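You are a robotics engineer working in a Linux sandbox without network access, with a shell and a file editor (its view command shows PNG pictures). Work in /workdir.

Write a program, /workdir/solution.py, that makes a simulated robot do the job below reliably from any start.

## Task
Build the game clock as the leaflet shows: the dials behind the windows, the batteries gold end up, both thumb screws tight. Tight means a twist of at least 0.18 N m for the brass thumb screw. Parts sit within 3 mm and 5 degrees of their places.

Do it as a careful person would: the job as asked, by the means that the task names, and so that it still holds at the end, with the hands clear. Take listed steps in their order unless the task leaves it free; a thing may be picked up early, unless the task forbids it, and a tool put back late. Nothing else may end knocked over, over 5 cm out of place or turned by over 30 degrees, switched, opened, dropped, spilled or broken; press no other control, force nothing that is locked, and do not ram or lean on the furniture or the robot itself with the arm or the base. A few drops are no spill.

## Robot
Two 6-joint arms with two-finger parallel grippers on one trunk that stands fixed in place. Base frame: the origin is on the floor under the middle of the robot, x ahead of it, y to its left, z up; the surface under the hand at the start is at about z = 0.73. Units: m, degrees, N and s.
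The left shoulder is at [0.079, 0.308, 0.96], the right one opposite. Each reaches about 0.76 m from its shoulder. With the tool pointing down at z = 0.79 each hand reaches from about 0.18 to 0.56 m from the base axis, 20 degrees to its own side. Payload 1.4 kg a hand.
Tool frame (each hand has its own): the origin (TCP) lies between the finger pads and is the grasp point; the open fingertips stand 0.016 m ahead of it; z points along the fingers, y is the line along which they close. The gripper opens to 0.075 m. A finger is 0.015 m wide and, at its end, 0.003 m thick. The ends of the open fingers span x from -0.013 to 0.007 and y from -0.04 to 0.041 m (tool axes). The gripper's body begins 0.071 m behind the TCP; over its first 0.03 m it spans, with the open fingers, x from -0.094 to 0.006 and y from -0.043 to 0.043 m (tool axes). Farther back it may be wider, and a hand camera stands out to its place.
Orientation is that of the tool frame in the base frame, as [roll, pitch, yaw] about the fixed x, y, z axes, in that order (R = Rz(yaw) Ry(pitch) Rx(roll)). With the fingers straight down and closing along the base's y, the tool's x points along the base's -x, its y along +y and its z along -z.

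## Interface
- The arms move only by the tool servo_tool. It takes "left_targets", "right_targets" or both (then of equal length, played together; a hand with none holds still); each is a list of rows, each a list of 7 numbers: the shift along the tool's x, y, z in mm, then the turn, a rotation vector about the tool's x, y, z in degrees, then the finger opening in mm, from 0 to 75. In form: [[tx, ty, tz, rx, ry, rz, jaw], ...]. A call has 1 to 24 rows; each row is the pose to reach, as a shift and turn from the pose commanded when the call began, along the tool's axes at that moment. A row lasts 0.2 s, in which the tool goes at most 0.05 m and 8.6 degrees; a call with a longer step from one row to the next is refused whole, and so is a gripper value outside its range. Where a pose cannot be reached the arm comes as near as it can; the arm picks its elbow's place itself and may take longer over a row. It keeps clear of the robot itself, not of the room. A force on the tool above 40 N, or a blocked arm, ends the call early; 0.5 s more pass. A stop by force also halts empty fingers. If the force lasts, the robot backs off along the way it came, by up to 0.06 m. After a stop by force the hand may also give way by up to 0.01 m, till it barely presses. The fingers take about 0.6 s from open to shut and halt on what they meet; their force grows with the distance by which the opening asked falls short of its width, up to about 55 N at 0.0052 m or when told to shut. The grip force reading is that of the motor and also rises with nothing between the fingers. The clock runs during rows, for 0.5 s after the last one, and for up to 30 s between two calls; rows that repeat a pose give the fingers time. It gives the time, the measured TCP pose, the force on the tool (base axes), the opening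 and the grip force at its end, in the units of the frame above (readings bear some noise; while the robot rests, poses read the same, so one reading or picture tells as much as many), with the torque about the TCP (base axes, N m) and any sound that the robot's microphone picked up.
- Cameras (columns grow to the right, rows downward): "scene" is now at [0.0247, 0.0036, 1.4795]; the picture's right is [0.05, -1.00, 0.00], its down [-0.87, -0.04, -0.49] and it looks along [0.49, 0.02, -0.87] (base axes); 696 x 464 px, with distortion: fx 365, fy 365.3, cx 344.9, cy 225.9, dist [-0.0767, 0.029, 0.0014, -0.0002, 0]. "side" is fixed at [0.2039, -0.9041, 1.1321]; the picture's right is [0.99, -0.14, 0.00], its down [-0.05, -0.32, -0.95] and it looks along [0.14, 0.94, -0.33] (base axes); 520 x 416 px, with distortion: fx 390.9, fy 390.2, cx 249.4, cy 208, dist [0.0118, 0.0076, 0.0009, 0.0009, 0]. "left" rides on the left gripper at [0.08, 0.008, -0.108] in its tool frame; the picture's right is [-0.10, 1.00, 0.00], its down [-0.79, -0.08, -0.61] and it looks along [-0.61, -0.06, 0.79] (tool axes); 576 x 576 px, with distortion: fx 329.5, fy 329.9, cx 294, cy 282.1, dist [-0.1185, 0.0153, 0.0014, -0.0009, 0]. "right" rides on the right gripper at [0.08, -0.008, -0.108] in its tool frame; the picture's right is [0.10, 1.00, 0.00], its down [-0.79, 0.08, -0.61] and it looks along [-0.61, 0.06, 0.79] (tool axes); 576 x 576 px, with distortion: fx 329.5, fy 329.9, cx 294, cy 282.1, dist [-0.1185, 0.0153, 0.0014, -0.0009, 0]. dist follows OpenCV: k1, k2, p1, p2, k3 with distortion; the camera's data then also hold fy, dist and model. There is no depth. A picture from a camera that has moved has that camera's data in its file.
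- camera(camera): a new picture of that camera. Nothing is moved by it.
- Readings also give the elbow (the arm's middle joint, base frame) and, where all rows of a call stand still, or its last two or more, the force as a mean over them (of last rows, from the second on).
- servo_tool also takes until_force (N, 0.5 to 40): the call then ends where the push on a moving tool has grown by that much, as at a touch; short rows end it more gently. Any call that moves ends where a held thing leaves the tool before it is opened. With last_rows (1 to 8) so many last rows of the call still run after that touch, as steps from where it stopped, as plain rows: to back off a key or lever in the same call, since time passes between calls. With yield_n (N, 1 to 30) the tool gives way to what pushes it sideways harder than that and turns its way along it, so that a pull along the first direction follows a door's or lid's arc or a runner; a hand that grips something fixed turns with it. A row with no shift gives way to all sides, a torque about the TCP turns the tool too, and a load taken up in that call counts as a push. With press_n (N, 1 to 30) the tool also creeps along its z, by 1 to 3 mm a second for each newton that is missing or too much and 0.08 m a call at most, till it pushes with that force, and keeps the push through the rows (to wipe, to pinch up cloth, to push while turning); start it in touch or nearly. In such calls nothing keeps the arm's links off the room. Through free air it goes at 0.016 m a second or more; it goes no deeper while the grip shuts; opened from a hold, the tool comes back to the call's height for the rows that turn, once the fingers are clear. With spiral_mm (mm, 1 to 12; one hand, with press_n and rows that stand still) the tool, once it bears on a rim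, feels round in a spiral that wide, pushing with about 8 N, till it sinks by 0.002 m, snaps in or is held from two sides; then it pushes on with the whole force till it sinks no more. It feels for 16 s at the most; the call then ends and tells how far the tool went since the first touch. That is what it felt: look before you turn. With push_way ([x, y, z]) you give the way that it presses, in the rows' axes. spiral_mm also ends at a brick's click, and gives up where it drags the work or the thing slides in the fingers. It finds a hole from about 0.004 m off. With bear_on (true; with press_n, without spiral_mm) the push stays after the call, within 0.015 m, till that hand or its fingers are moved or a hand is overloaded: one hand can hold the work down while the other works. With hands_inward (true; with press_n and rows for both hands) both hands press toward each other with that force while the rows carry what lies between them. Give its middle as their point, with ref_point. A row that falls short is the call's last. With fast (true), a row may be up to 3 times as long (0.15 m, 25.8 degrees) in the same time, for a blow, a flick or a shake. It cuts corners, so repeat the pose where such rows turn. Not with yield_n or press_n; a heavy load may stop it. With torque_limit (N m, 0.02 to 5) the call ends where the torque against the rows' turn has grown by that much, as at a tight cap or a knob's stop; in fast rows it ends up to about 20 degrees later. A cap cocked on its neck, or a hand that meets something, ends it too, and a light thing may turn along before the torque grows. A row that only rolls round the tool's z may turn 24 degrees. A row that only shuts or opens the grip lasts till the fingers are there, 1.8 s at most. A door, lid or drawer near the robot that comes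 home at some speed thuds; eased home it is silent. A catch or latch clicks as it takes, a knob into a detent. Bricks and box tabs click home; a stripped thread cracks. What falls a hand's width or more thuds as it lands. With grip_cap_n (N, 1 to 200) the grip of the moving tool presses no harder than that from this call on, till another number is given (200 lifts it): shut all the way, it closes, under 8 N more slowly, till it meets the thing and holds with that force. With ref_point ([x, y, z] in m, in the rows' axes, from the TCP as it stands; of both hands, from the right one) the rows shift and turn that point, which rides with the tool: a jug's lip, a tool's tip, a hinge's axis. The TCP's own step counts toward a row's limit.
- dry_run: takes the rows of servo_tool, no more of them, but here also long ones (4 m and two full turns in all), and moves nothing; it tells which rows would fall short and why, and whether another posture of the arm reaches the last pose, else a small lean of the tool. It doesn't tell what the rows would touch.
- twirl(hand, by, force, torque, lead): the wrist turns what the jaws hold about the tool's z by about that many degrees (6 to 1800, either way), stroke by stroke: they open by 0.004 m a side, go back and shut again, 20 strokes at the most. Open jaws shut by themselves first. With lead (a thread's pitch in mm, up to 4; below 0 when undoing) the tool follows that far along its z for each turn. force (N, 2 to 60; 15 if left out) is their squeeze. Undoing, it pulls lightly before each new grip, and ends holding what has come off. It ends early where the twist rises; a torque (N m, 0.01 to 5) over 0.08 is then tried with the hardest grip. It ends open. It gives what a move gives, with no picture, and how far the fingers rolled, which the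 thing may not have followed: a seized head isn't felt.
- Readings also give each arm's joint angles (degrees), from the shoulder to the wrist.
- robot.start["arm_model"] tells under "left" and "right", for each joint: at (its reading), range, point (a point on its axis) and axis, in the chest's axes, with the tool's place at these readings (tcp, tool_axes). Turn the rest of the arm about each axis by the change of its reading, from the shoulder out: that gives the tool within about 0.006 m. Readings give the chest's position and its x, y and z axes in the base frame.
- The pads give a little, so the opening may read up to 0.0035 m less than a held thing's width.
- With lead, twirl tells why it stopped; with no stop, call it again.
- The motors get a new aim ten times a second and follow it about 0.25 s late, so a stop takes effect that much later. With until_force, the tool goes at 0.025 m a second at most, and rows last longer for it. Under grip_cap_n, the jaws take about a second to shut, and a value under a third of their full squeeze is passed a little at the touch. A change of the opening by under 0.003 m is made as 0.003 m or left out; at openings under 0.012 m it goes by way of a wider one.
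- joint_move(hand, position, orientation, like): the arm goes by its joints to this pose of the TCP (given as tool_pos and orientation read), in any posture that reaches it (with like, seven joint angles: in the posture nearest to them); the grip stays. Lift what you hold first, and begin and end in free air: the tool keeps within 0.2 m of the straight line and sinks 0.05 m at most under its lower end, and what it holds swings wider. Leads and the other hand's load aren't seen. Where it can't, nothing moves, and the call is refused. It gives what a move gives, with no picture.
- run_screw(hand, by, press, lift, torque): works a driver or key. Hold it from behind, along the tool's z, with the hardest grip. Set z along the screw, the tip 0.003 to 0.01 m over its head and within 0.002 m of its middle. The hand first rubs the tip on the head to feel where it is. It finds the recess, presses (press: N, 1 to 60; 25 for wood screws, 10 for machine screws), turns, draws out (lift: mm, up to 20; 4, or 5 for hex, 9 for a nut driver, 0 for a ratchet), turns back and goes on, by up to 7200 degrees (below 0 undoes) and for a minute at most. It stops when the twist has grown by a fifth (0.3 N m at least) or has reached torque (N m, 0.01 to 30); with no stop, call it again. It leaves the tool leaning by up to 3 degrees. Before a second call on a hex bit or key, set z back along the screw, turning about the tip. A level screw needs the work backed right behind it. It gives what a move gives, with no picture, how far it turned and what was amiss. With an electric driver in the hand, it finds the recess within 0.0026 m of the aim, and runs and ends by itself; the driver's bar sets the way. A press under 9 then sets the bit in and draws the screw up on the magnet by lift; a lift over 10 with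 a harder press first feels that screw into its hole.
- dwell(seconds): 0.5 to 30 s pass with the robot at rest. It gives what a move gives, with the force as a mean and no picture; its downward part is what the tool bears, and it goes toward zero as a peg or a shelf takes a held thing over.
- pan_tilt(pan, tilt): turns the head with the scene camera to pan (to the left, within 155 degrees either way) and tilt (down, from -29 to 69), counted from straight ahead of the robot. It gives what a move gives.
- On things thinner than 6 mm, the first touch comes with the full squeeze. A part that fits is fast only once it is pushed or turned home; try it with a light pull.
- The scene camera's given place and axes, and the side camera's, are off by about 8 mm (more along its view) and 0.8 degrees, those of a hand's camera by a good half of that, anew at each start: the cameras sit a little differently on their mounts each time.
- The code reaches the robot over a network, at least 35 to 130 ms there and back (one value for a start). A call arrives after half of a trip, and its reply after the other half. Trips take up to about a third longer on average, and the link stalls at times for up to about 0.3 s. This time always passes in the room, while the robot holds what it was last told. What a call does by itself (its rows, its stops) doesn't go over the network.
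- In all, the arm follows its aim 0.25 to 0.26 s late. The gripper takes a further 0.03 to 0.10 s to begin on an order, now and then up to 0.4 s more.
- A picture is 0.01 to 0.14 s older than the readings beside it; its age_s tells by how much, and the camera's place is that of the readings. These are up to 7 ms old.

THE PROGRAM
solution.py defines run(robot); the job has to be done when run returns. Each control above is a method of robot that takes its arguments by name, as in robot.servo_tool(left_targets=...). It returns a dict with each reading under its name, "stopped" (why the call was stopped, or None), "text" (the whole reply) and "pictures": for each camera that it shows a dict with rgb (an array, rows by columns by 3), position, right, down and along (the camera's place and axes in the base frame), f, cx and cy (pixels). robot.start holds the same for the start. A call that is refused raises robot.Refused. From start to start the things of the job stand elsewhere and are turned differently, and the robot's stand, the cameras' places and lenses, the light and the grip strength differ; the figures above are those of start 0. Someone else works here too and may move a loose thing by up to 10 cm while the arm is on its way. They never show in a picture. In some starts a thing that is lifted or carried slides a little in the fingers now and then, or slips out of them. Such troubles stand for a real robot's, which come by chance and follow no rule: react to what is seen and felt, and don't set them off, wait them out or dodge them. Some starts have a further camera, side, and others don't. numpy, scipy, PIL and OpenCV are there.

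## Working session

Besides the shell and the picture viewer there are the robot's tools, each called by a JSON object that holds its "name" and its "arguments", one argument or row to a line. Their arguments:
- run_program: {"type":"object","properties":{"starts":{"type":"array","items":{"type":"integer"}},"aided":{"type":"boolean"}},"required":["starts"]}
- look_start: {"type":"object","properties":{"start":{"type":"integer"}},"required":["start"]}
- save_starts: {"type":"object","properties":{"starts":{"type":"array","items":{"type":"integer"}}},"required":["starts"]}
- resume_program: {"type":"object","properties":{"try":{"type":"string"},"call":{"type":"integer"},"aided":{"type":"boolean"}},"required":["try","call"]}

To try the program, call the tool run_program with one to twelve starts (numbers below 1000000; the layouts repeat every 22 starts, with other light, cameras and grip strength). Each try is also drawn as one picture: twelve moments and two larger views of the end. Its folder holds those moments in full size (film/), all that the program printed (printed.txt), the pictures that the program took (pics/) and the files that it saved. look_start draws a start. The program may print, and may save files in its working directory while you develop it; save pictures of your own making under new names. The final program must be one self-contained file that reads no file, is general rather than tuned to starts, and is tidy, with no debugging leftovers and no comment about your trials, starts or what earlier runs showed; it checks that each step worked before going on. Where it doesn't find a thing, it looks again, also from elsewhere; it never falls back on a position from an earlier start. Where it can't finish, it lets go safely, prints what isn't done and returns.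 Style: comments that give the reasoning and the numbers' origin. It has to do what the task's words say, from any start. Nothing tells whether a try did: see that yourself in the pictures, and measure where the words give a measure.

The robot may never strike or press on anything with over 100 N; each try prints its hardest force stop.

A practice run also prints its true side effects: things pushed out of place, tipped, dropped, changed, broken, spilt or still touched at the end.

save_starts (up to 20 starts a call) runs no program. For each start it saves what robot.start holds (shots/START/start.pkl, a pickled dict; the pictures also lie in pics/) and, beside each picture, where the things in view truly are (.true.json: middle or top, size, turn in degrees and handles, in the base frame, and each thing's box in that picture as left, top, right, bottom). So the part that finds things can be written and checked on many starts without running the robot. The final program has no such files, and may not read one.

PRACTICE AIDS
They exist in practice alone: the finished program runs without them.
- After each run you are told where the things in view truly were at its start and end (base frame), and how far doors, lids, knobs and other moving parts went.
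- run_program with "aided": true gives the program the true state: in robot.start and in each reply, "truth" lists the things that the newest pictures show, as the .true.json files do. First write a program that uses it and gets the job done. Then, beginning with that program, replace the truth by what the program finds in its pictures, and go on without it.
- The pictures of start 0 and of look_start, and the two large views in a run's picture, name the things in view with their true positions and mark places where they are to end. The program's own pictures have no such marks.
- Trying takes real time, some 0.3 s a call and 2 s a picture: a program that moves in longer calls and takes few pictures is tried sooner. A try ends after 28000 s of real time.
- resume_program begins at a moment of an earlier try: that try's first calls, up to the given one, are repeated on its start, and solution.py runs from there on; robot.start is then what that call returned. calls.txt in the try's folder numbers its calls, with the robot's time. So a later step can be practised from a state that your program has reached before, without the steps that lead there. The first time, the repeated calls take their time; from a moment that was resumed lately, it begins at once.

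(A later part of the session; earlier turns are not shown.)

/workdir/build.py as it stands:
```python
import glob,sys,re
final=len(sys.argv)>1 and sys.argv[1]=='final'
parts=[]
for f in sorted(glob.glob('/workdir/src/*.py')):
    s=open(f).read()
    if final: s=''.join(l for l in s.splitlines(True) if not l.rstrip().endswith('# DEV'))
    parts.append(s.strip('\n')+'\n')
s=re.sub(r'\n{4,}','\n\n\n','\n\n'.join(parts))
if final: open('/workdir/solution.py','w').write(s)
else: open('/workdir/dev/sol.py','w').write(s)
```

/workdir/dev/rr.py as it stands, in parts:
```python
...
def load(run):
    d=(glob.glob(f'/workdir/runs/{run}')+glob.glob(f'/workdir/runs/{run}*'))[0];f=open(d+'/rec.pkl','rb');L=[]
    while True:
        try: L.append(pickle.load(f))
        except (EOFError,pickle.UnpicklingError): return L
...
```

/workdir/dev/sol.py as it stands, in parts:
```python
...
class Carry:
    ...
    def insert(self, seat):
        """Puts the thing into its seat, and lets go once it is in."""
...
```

```bash
cd /workdir && for s in 223 225; do echo "#### $s"; grep -n -B12 -A6 -E "was dropped|out of reach" runs/054_start$s/log.txt | cut -c1-190 | head -90; done
```

```text
#### 223
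18-== finding the case | call 127 look 34 t 246 cpu 46
19-facing 16.8
20-== choosing its place | call 127 look 34 t 246 cpu 46
21-site (array([0.44, 0.38]), -60, []) [52.3 51.6 68.3]
22-== moving the case | call 127 look 34 t 246 cpu 78
23-case left cost 0.0 0 tilt 40/40 skew 0 t 228.9
24-  look 0 True False [-0.0, 0.1, 0.0, -0.0, 0.0, -0.0]
25-  look 1 True False [-0.0, 0.2, 0.0, -0.0, 0.0, -0.0]
26-  look 2 True False [0.1, 0.2, -0.0, -0.0, 0.0, -0.0]
27-  miss [0.6, -1.0, 1.1, 0.3, -0.2, -0.1]
28-  width 11.9 of 12.0, 59 N
29-Trouble: the left arm was stopped: stopped in row 8 (left hand): the held thing left the tool; the commanded pose is now the measured one.
30:The case was dropped.
31-== choosing its place | call 148 look 38 t 311 cpu 81
32-site (array([0.44, 0.2 ]), 60, []) [18.3 18.3 35.3]
33-== moving the case | call 148 look 38 t 311 cpu 101
34-case left cost 0.1 0 tilt 0/0 skew 0 t 311.0
35-  look 0 True False [-0.1, -0.2, -0.1, -0.0, -0.0, -0.0]
36-  look 1 True False [-0.2, -0.3, -0.3, -0.0, -0.1, -0.1]
37-  look 2 True False [-0.2, -0.3, -0.4, -0.1, -0.1, -0.1]
38-  miss [0.4, 0.4, 0.4, -0.1, -0.2, 0.2]
39-  width 11.9 of 12.0, 59 N
40-  hold True False case True [0.1, 2.1, 0.1, -0.1, 0.0, -0.1]
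41-  hold True False case True [-0.0, 0.0, -0.0, -0.0, -0.0, 0.0]
42-  down [-5.2, 1.2, -0.1, 0.0, -1.4, -0.1]
43:Trouble: the left arm was stopped: out of reach.
44-== choosing its place | call 173 look 43 t 380 cpu 105
45-site None [15.5 15.5 15.5]
46-== the pane (part 1) | call 173 look 43 t 380 cpu 120
47-pane left cost 1.1 1 tilt 10/10 skew 0 t 380.0
48-  look 0 False False [-0.1, 0.0, -0.0, -0.0, -0.0, -0.0]
49-  look 1 True False [-0.1, 0.3, 0.0, 0.0, 0.1, 0.0]
--
178-  width 21.7 of 23.8, 59 N
179-  hold True False case True [0.2, -0.3, -1.7, -0.4, 1.6, 0.0]
180-  hold True False case True [0.0, 0.0, -0.2, 0.0, 0.2, 0.0]
181-  hold True False case True [0.1, -0.0, -0.2, 0.0, 0.0, 0.0]
182-  peck 0 mouth 18.7 drop 0.0 [-0.3, 0.5, 10.0, 0.1, -0.1, 0.0]
183-  peck 1 mouth 18.7 drop 0.0 [0.1, -0.0, -1.9, 0.0, -0.0, 0.0]
184-  hold True False case True [0.0, -0.0, -0.1, 0.0, -0.1, 0.0]
185-  depth [-0.2, -0.1, -2.3, 0.0, 0.0, 0.0]
186-  seated True False 3 [-0.1, 0.0, -1.5, 0.0, 0.1, 0.0]
187-== the white plunger (part 9) | call 407 look 111 t 772 cpu 163
188-white plunger left cost 0.6 2 tilt 0/0 skew 0 t 772.3
189-  look 0 True False [0.1, -0.1, 0.0, -0.0, -0.0, 0.0]
190:Trouble: the left arm was stopped: out of reach.
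191-== the white plunger (part 9) | call 414 look 112 t 783 cpu 164
192-white plunger left cost 1.3 17 tilt 40/40 skew 0 t 783.2
193-  look 0 True False [0.1, -0.0, -0.1, 0.0, 0.0, -0.0]
194-  look 1 True False [0.3, -0.1, -0.1, -0.0, 0.0, 0.0]
195-  look 2 True False [0.3, -0.2, 0.0, -0.0, 0.0, 0.0]
196:Trouble: the left arm was stopped: out of reach.
197-== the white plunger (part 9) | call 425 look 115 t 797 cpu 165
198-white plunger left cost 1.3 17 tilt 40/40 skew 0 t 797.1
199-  look 0 True False [0.0, -0.1, -0.0, -0.0, -0.0, 0.0]
200-  look 1 True False [0.1, -0.1, -0.0, -0.1, 0.0, 0.0]
201:Trouble: the left arm was stopped: out of reach.
202-== the white plunger (part 9) | call 434 look 117 t 808 cpu 166
203-white plunger left cost 1.8 2 tilt 20/20 skew 0 t 807.8
204-  look 0 True False [0.0, -0.0, 0.0, -0.0, -0.0, -0.0]
205-  look 1 True False [0.1, -0.1, 0.0, -0.0, -0.0, -0.0]
206-  look 2 True False [0.1, -0.1, 0.1, -0.0, -0.0, -0.0]
207-  miss [1.1, 0.2, -0.4, -0.0, 0.2, -0.1]
#### 225
46-  put True [3.5, 3.2, 0.1, -0.0, 0.0, 0.1]
47-== moving the case | call 94 look 26 t 186 cpu 46
48-case left cost 0.0 0 tilt 20/20 skew 0 t 186.0
49-  anchor [1.2, -0.2, 1.7, -0.1, 0.2, -0.0]
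50-  look 0 True False [-0.3, -0.4, 0.0, 0.0, 0.0, -0.0]
51-  anchor [1.9, -0.1, -0.6, -0.0, -0.0, 0.0]
52-  look 1 True False [-0.2, -0.5, -0.0, -0.0, 0.0, -0.0]
53-  look 2 True False [-0.3, -0.5, 0.0, -0.0, 0.0, -0.0]
54-  miss [0.3, -0.8, 1.4, 0.3, -0.3, -0.2]
55-  width 12.0 of 12.0, 52 N
56-  hold True False case True [0.2, 0.3, -0.2, 0.1, -0.1, 0.0]
57-Trouble: the left arm was stopped: stopped in row 11 (left hand): the held thing left the tool; the commanded pose is now the measured one.
58:The case was dropped.
59-== choosing its place | call 113 look 31 t 217 cpu 50
60-site (array([0.48, 0.32]), 75, []) [34.1 32.  65.9]
61-== moving the case | call 113 look 31 t 217 cpu 63
62-case left cost 0.0 0 tilt 20/20 skew 0 t 217.4
63-  look 0 True False [-0.4, 0.9, 0.1, -0.0, 0.0, 0.0]
64-  look 1 True False [-0.3, 1.0, 0.1, -0.0, 0.0, 0.0]
```

```bash
cd /workdir && cat src/20_kinematics.py src/45_arm.py; grep -n "out of reach" runs/054_start223/calls.txt | cut -c1-400 | head; sed -n '1,5p' runs/054_start223/calls.txt | cut -c1-300; grep -n "white plunger" runs/054_start223/log.txt | head -3; for r in 048 053 054 055; do grep -c "out of reach" runs/${r}_*/log.txt | grep -v ':0'; done
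```

```text
# ----------------------------------------------------------------------------- kinematics
# The chain of robot.start["arm_model"], restated with zero angles where the upper arm stands
# upright, the forearm level and the fingers point down.

UPPER_ARM, FOREARM, WRIST_DROP = 0.264, np.array([0.245, 0, 0.06]), 0.074
JOINTS = (((0, 0, 0), Z), ((0.02, 0, 0), Y), (UPPER_ARM * Z, Y), (FOREARM, Y),
          (-WRIST_DROP * Z, X), ((0, 0, 0), Z))
FLANGE = pose(np.diag([-1.0, 1, -1]), (-0.044, 0, -0.1663))
LOW = np.array([-148, -88, -88, -178, -88, -118]) * DEG
HIGH = np.array([173, 118, 85, -2, 88, 118]) * DEG


def chain(base, q):
    """The frames of the six joints and of the tool, for joint angles (..., 6)."""
    frames = [base]
    for j, (offset, axis) in enumerate(JOINTS):
        frames.append(frames[-1] @ pose(about(axis, q[..., j]), offset))
    return frames[1:] + [frames[-1] @ FLANGE]


def solve(base, tool):
    """Joint angles (elbow up) for tool poses; NaN where the arm is too short."""
    wrist = inv(base) @ tool @ inv(FLANGE)
    p = wrist[..., :3, 3]
    q1 = np.arctan2(p[..., 1], p[..., 0])
    R = about(Z, -q1) @ wrist[..., :3, :3]
    pitch = np.arctan2(R[..., 0, 2], R[..., 2, 2])
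    out = np.hypot(p[..., 0], p[..., 1]) - JOINTS[1][0][0] + WRIST_DROP * np.sin(pitch)
    up = p[..., 2] + WRIST_DROP * np.cos(pitch)
    fore = norm(FOREARM)
    cosine = (out ** 2 + up ** 2 - UPPER_ARM ** 2 - fore ** 2) / (2 * UPPER_ARM * fore)
    bend = np.arccos(np.where(np.abs(cosine) <= 1, cosine, np.nan))
    q2 = np.arctan2(out, up) - np.arctan2(fore * np.sin(bend), UPPER_ARM + fore * np.cos(bend))
    q3 = bend - np.arctan2(FOREARM[0], FOREARM[2])
    return np.stack([q1, q2, q3, pitch - q2 - q3, -np.arcsin(np.clip(R[..., 1, 2], -1, 1)),
                     np.arctan2(R[..., 1, 0], R[..., 1, 1])], -1)


def jacobian(frames):
    """Motion of the tool per joint, as (velocity of the base origin, spin) in base axes."""
    axes = np.stack([F[..., :3, :3] @ axis for F, (_, axis) in zip(frames, JOINTS)], -2)
    points = np.stack([F[..., :3, 3] for F in frames[:6]], -2)
    return np.swapaxes(np.concatenate([np.cross(points, axes), axes], -1), -1, -2)


def levers(frames, point, force):
    """The torque on each joint of a force that acts at a point."""
    return np.einsum("...ij,...i->...j", jacobian(frames),
                     np.concatenate([np.broadcast_to(force, point.shape), np.cross(point, force)], -1))


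def room(q):
    """How far the joints are from their limits; the elbow's limit is the stretched arm."""
    stretch = q[..., 2] + np.arctan2(FOREARM[0], FOREARM[2])
    least = np.minimum(np.minimum(q - LOW, HIGH - q).min(-1), stretch - 12 * DEG)
    return np.nan_to_num(least, nan=-1.0)
# ------------------------------------------------------------------------ model of an arm

# A finger in the tool frame (mm), measured with the other hand's camera. At each z: the x of
# its slanted far edge and its thickness; the edge near the camera runs straight along z.
FINGER = np.array([(16, -6, 2.5), (0, -19, 4.5), (-12, -30, 7), (-35, -53, 14.5), (-46, -72, 19),
                   (-52, -94, 22), (-59, -94, 25)]) * MM
FINGER_NEAR = 6.5 * MM


def finger(z):
    return (np.interp(-z, -FINGER[:, 0], FINGER[:, k]) for k in (1, 2))


class Arm:
    """Where an arm truly is, from its readings and from the errors found so far.

    The errors come in six groups of six. For each joint: a fixed offset, sag in proportion
    to the hand's lever, play that falls to the side of the last motion, and a drift that
    takes up the rest and is forgotten as the arm moves on. Then the small displacements of
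    the arm's base and of the camera on its mount.
    """
    # The pitch and the lean of the wrist give the most: 2 to 3 degrees for 0.3 m of lever.
    USUAL = np.array([[0] * 6, (0, 0.35, -0.05, 1.9, 2.7, 0), (-0.15, -0.04, 0, -0.01, -0.03, -0.04)]
                     + [[0] * 6] * 3) * DEG
    DOUBT = np.r_[np.array([0.6, 0.5, 0.6, 2.8, 2, 2.2, 0.01, 0.15, 0.15, 0.6, 0.7, 1,
                            0.03, 0.03, 0.03, 0.04, 0.04, 0.04, 0.12, 0.12, 0.12, 0.2, 0.2, 0.2]) * DEG,
                  np.sqrt(np.diag(spread(1.5, 0.2))), np.sqrt(np.diag(spread((4, 4, 6.5), 0.4)))]

    def __init__(self, name, slot, start):
        self.name, self.slots = name, slice(slot, slot + 36)
        points = np.add(start["arm_model"][name]["point"], start["chest position"])
        self.base = pose(p=np.round((*points[0, :2], points[1, 2]), 3))
        self.errors, self.side, self.q = self.prior()[0], np.zeros(6), None
        self.read(start)
        picture = start["pictures"][name]
        axes = Rotation.from_matrix(np.c_[picture["right"], picture["down"], picture["along"]])
        self.mount = inv(chain(self.base, self.q)[-1]) @ pose(axes.as_matrix(), picture["position"])
        self.lens, self.gauged = Lens(picture), []

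    def prior(self):
        """The errors' mean and covariance at the start.

        The fingertips are read to some mm though the wrist is off by degrees. So the readings
        must count from a base that is set to make up for offsets and sag as well as it can,
        over the middle of the arm's range; its displacement follows from them.
        """
        tips = pose(FLANGE[:3, :3], self.base[:3, 3] + grid((0.3, 0.44), (-0.1, 0.1), (-0.17, -0.07)))
        q = solve(self.base, tips)
        J, at_tips = jacobian(chain(self.base, q)), np.array([adjoint(inv(tip))[:3] for tip in tips])
        misses = at_tips @ np.concatenate([J, J * self.lever(q)[:, None]], 2)
        mix = np.eye(36)
        mix[24:30, :12] = -np.linalg.lstsq(np.vstack(at_tips) @ adjoint(self.base), np.vstack(misses), rcond=None)[0]
        return (mix @ self.USUAL.ravel()).reshape(6, 6), mix * self.DOUBT ** 2 @ mix.T

    def read(self, reply):
        """Takes the motors' angles from the tool's pose, which is given more finely than they."""
        R = Rotation.from_euler("xyz", reply[self.name + "_orientation"], degrees=True).as_matrix()
        q = solve(self.base, pose(R, reply[self.name + "_tool_pos"]))
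        if np.isnan(q).any():
            mirror = -1 if self.name == "left" else 1
            q = (np.delete(reply[self.name + "_joint angles"], 2) - (0, 0, 90, 90, 90, 0)) * DEG
            q *= (mirror, 1, 1, 1, -mirror, -mirror)
        self.q, self.width = q, max(reply[self.name + "_width"], 0)

    def lever(self, q):
        frames = chain(self.base, q)
        return levers(frames, apply(frames[-1], (-0.04, 0, -0.1)), -Z / 0.3)

    def bend(self, q, side):
        offset, sag, play, drift = self.errors[:4]
        return offset + sag * self.lever(q) + play * side + drift

    def frames(self, q=None, side=0):
        """The true frames at these motor angles, or as the arm stands."""
        if q is None:
            q, side = self.q, self.side
        return chain(self.base @ nudge(self.errors[4]), q + self.bend(q, side))

    def tool(self, q=None, side=0):
        return self.frames(q, side)[-1]

    def angles(self, tool, side=0):
        """The motor angles that bring the tool to these true poses."""
        q = solve(self.base @ nudge(self.errors[4]), tool)
        known = np.nan_to_num(q)
        return q - self.bend(known - self.errors[0], side)

    def eye(self):
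        return self.mount @ nudge(self.errors[5])

    def camera(self):
        return self.tool() @ self.eye()

    def sway(self, camera=False):
        """The motion of the tool or the camera, in base axes, for each of the errors."""
        J = jacobian(self.frames())
        return np.hstack([J, J * self.lever(self.q), J * self.side, J, adjoint(self.base),
                          adjoint(self.camera()) * camera])

    def mask(self, width, margin):
        """The pixels that the hand covers; below the fingers' roots nothing is of use."""
        mask = np.zeros(self.lens.size[::-1], np.uint8)
        for side in (-1, 1):
            rings = [[(x, side * (width / 2 + y), z) for x in (far, FINGER_NEAR) for y in (0, thick)]
                     for z, far, thick in FINGER]
            rings = self.lens.project(apply(inv(self.eye()), np.array(rings))).round().astype(np.int32)
            for pair in zip(rings, rings[1:]):
                hull = cv2.convexHull(np.vstack(pair))
                cv2.fillConvexPoly(mask, hull, 1)
                cv2.polylines(mask, [hull], True, 1, 2 * margin + 1)
        root = self.lens.project(apply(inv(self.eye()), (FINGER_NEAR, 0, FINGER[-1, 0])))
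        mask[int(root[1]) - 15:] = mask[:3] = mask[:, :3] = mask[:, -3:] = 1
        return mask > 0

    def finger_marks(self, T):
        """The outline of the fingertips, as marks for View.align; T is the tool in the camera."""
        z = np.linspace(14, -10, 13) * MM
        far, thick = finger(z)
        points, across = [], []
        for side in (-1, 1):
            outer = np.c_[0 * z + FINGER_NEAR, side * (self.width / 2 + thick), z]
            inner = np.c_[far, 0 * z + side * self.width / 2, z]
            tip = np.array([FINGER_NEAR, side * (self.width / 2 + FINGER[0, 2] / 2), FINGER[0, 0]])
            lines = [(outer, side * Y), (tip + np.outer(np.linspace(-0.4, 0.4, 5), Y * MM), Z)]
            for line, outward in lines + [(inner, -side * Y)] * (self.width > 0.03):
                way = unit(np.cross(line - inv(T)[:3, 3], np.gradient(line, axis=0)))
                points.append(line)
                across.append(way * np.sign(way @ outward)[:, None])
        points = np.vstack(points)
        step = PAINT_MIX[COLOURS.index("table")] - PAINT_MIX[COLOURS.index("dark")]
        return points, np.vstack(across), step + 0 * points, np.zeros(len(points), bool)
1 0.8 s joint_move
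2 1.6 s joint_move
3 12.5 s servo_tool
4 12.5 s camera
5 15.5 s servo_tool
11:   white plunger 4 [214.  29. 749.] yaw -0 tilt 0
187:== the white plunger (part 9) | call 407 look 111 t 772 cpu 163
188:white plunger left cost 0.6 2 tilt 0/0 skew 0 t 772.3
runs/048_start201/log.txt:1
runs/048_start202/log.txt:1
runs/053_start206/log.txt:1
runs/053_start214/log.txt:1
runs/054_start223/log.txt:4
runs/054_start228/log.txt:1
runs/055_start214/log.txt:1
runs/055_start229/log.txt:1
```

```bash
cd /workdir/dev && cat > t10.py <<'EOF'
import sys,pickle,re,numpy as np
sys.path.insert(0,'/workdir/dev')
import sol
for run in sys.argv[1:]:
    f=open(f'/workdir/runs/{run}/rec.pkl','rb');last=None
    while True:
        try: r=pickle.load(f)
        except EOFError: break
        if r[0]=='read':
            t=r[1].get('text','')
            if 'out of reach' in t:
                i=t.index('out of reach');d=r[1]
                print(run,d['time_s'],repr(t[max(0,i-150):i+200]));print('    L',d['left_tool_pos'],d['left_joint angles'],'R',d['right_tool_pos'],d['right_joint angles'])
EOF
python t10.py 054_start223 048_start201 048_start202 053_start206 053_start214 054_start228 055_start214 055_start229 2>&1 | cut -c1-420
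```

```text
054_start223 376.9 "02]\nleft_width: 0.0189\nleft_grip_force: 0.0\nleft_joint angles: [16.9, 39.5, 0.0, 85.7, 49.3, 90.5, -12.0]\nleft_elbow: [0.24, 0.2451, 1.164]\nleft hand out of reach, approached as far as the arm can: row 1 (row 1: the arm can't take that pose from this posture; short by 0.0 m and 4.0 degrees)\nright_tool_pos: [0.2164, -0.456, 1.0749]\nright_orientation"
    L [0.4483, 0.1928, 0.8282] [16.9, 39.5, 0.0, 85.7, 49.3, 90.5, -12.0] R [0.2164, -0.456, 1.0749] [-44.8, -15.2, 0.0, 95.3, 80.3, 90.2, 0.1]
054_start223 780.1 "left_width: 0.0397\nleft_grip_force: 0.0\nleft_joint angles: [64.6, 25.4, 0.0, 109.5, 41.1, 90.4, -10.0]\nleft_elbow: [0.1168, 0.1799, 1.1979]\nleft hand out of reach, approached as far as the arm can: row 5 (row 5: the arm would meet the robot's body; short by 0.007 m and 0.0 degrees)\nright_tool_pos: [0.2164, -0.456, 1.075]\nright_orientation: [-179.9,"
    L [0.2064, 0.0121, 0.8251] [64.6, 25.4, 0.0, 109.5, 41.1, 90.4, -10.0] R [0.2164, -0.456, 1.075] [-44.8, -15.2, 0.0, 95.3, 80.3, 90.1, 0.1]
054_start223 794.0 "]\nleft_width: 0.0397\nleft_grip_force: 0.0\nleft_joint angles: [47.8, 22.6, 0.0, 129.8, 21.8, 50.5, -86.0]\nleft_elbow: [0.1422, 0.21, 1.2038]\nleft hand out of reach, approached as far as the arm can: row 2 (row 2: the arm would meet the robot's body; short by 0.004 m and 0.0 degrees)\nright_tool_pos: [0.2164, -0.456, 1.075]\nright_orientation: [-179.9,"
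    L [0.2136, 0.0231, 0.7852] [47.8, 22.6, 0.0, 129.8, 21.8, 50.5, -86.0] R [0.2164, -0.456, 1.075] [-44.8, -15.2, 0.0, 95.3, 80.3, 90.1, 0.1]
054_start223 804.7 "]\nleft_width: 0.0397\nleft_grip_force: 0.0\nleft_joint angles: [49.7, 11.9, 0.0, 143.6, -0.9, 55.6, -54.1]\nleft_elbow: [0.1079, 0.243, 1.218]\nleft hand out of reach, approached as far as the arm can: row 5 (row 5: the arm would meet the robot's body; short by 0.009 m and 0.0 degrees)\nright_tool_pos: [0.2164, -0.456, 1.075]\nright_orientation: [-179.9,"
    L [0.2093, 0.0244, 0.8002] [49.7, 11.9, 0.0, 143.6, -0.9, 55.6, -54.1] R [0.2164, -0.456, 1.075] [-44.8, -15.2, 0.0, 95.3, 80.3, 90.1, 0.1]
048_start201 836.7 "\nleft_width: 0.0396\nleft_grip_force: 0.1\nleft_joint angles: [65.0, 25.5, 0.0, 109.1, 41.3, 89.7, -12.4]\nleft_elbow: [0.1159, 0.179, 1.1979]\nleft hand out of reach, approached as far as the arm can: row 5 (row 5: the arm would meet the robot's body; short by 0.008 m and 0.0 degrees)\nright_tool_pos: [0.2154, -0.458, 1.0805]\nright_orientation: [-179.7"
    L [0.2048, 0.0097, 0.8264] [65.0, 25.5, 0.0, 109.1, 41.3, 89.7, -12.4] R [0.2154, -0.458, 1.0805] [-45.2, -15.7, 0.0, 94.4, 80.4, 90.4, 0.3]
048_start202 1004.9 ".03]\nleft_width: 0.0333\nleft_grip_force: 0.1\nleft_joint angles: [22.8, 49.9, 0.0, 60.8, 70.7, 88.8, 24.1]\nleft_elbow: [0.2639, 0.214, 1.13]\nleft hand out of reach, approached as far as the arm can: row 1 (row 1: the arm can't take that pose from this posture; short by 0.0 m and 3.0 degrees)\nright_tool_pos: [0.25, -0.4114, 1.0771]\nright_orientation:"
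    L [0.4446, 0.1148, 0.861] [22.8, 49.9, 0.0, 60.8, 70.7, 88.8, 24.1] R [0.25, -0.4114, 1.0771] [-30.3, -15.6, 0.0, 95.1, 80.4, 90.1, -0.3]
053_start206 1091.3 "1]\nleft_width: 0.0334\nleft_grip_force: 0.0\nleft_joint angles: [28.6, 34.3, 0.0, 87.3, 57.2, 88.3, 79.3]\nleft_elbow: [0.2081, 0.219, 1.1779]\nleft hand out of reach, approached as far as the arm can: row 1 (row 1: the arm can't take that pose from this posture; short by 0.0 m and 3.0 degrees)\nright_tool_pos: [0.2725, -0.3569, 1.0763]\nright_orientatio"
    L [0.3931, 0.0637, 0.8616] [28.6, 34.3, 0.0, 87.3, 57.2, 88.3, 79.3] R [0.2725, -0.3569, 1.0763] [-15.2, -15.7, 0.0, 95.4, 80.2, 89.7, -0.2]
053_start214 184.2 "]\nleft_width: 0.0127\nleft_grip_force: 0.0\nleft_joint angles: [13.4, 21.4, 0.0, 115.2, 30.8, 50.9, -75.4]\nleft_elbow: [0.1729, 0.273, 1.206]\nleft hand out of reach, approached as far as the arm can: row 1 (row 1: the arm can't take that pose from this posture; short by 0.0 m and 4.0 degrees)\nright_tool_pos: [0.2799, -0.3005, 1.0746]\nright_orientatio"
    L [0.4008, 0.1446, 0.8418] [13.4, 21.4, 0.0, 115.2, 30.8, 50.9, -75.4] R [0.2799, -0.3005, 1.0746] [-0.5, -15.5, 0.0, 95.6, 80.3, 89.5, -0.2]
054_start228 1288.6 ".04]\nleft_width: 0.0332\nleft_grip_force: 0.1\nleft_joint angles: [1.3, 35.0, 0.0, 86.4, 57.5, 88.3, 47.9]\nleft_elbow: [0.231, 0.2959, 1.176]\nleft hand out of reach, approached as far as the arm can: row 1 (row 1: the arm can't take that pose from this posture; short by 0.0 m and 3.0 degrees)\nright_tool_pos: [0.2722, -0.3582, 1.0764]\nright_orientatio"
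    L [0.4458, 0.2539, 0.8598] [1.3, 35.0, 0.0, 86.4, 57.5, 88.3, 47.9] R [0.2722, -0.3582, 1.0764] [-15.2, -15.6, 0.0, 95.2, 80.4, 90.2, 0.3]
055_start214 181.7 "]\nleft_width: 0.0127\nleft_grip_force: 0.0\nleft_joint angles: [13.4, 21.7, 0.0, 115.3, 30.6, 50.7, -75.2]\nleft_elbow: [0.174, 0.273, 1.2049]\nleft hand out of reach, approached as far as the arm can: row 1 (row 1: the arm can't take that pose from this posture; short by 0.0 m and 4.0 degrees)\nright_tool_pos: [0.2801, -0.3, 1.0744]\nright_orientation: "
    L [0.4004, 0.1446, 0.8408] [13.4, 21.7, 0.0, 115.3, 30.6, 50.7, -75.2] R [0.2801, -0.3, 1.0744] [-0.2, -15.2, 0.0, 95.3, 80.5, 89.8, 0.1]
055_start229 160.8 "01]\nleft_width: 0.0128\nleft_grip_force: 0.1\nleft_joint angles: [33.5, 8.3, 0.0, 141.0, 0.2, 49.6, -43.7]\nleft_elbow: [0.1088, 0.268, 1.221]\nleft hand out of reach, approached as far as the arm can: row 1 (row 1: the arm can't take that pose from this posture; short by 0.0 m and 3.0 degrees)\nright_tool_pos: [0.2544, -0.4125, 1.076]\nright_orientation"
    L [0.2793, 0.0529, 0.8349] [33.5, 8.3, 0.0, 141.0, 0.2, 49.6, -43.7] R [0.2544, -0.4125, 1.076] [-30.1, -14.4, 0.0, 94.5, 80.3, 90.0, 0.2]
```

```bash
cd /workdir && sed -i '$d' dev/runner.py && echo "def run(robot): whole(robot)" >> dev/runner.py && cp dev/runner.py solution.py && python build.py && cat solution.py && df -h /workdir | tail -1
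```

```text
import os; os.environ['OMP_NUM_THREADS']='1'; os.environ['OPENBLAS_NUM_THREADS']='1'
import sys; sys.path.insert(0,'/workdir/dev')
from rig import *
def run(robot): whole(robot)
/dev/vda        252G   50G   33G  61% /
```

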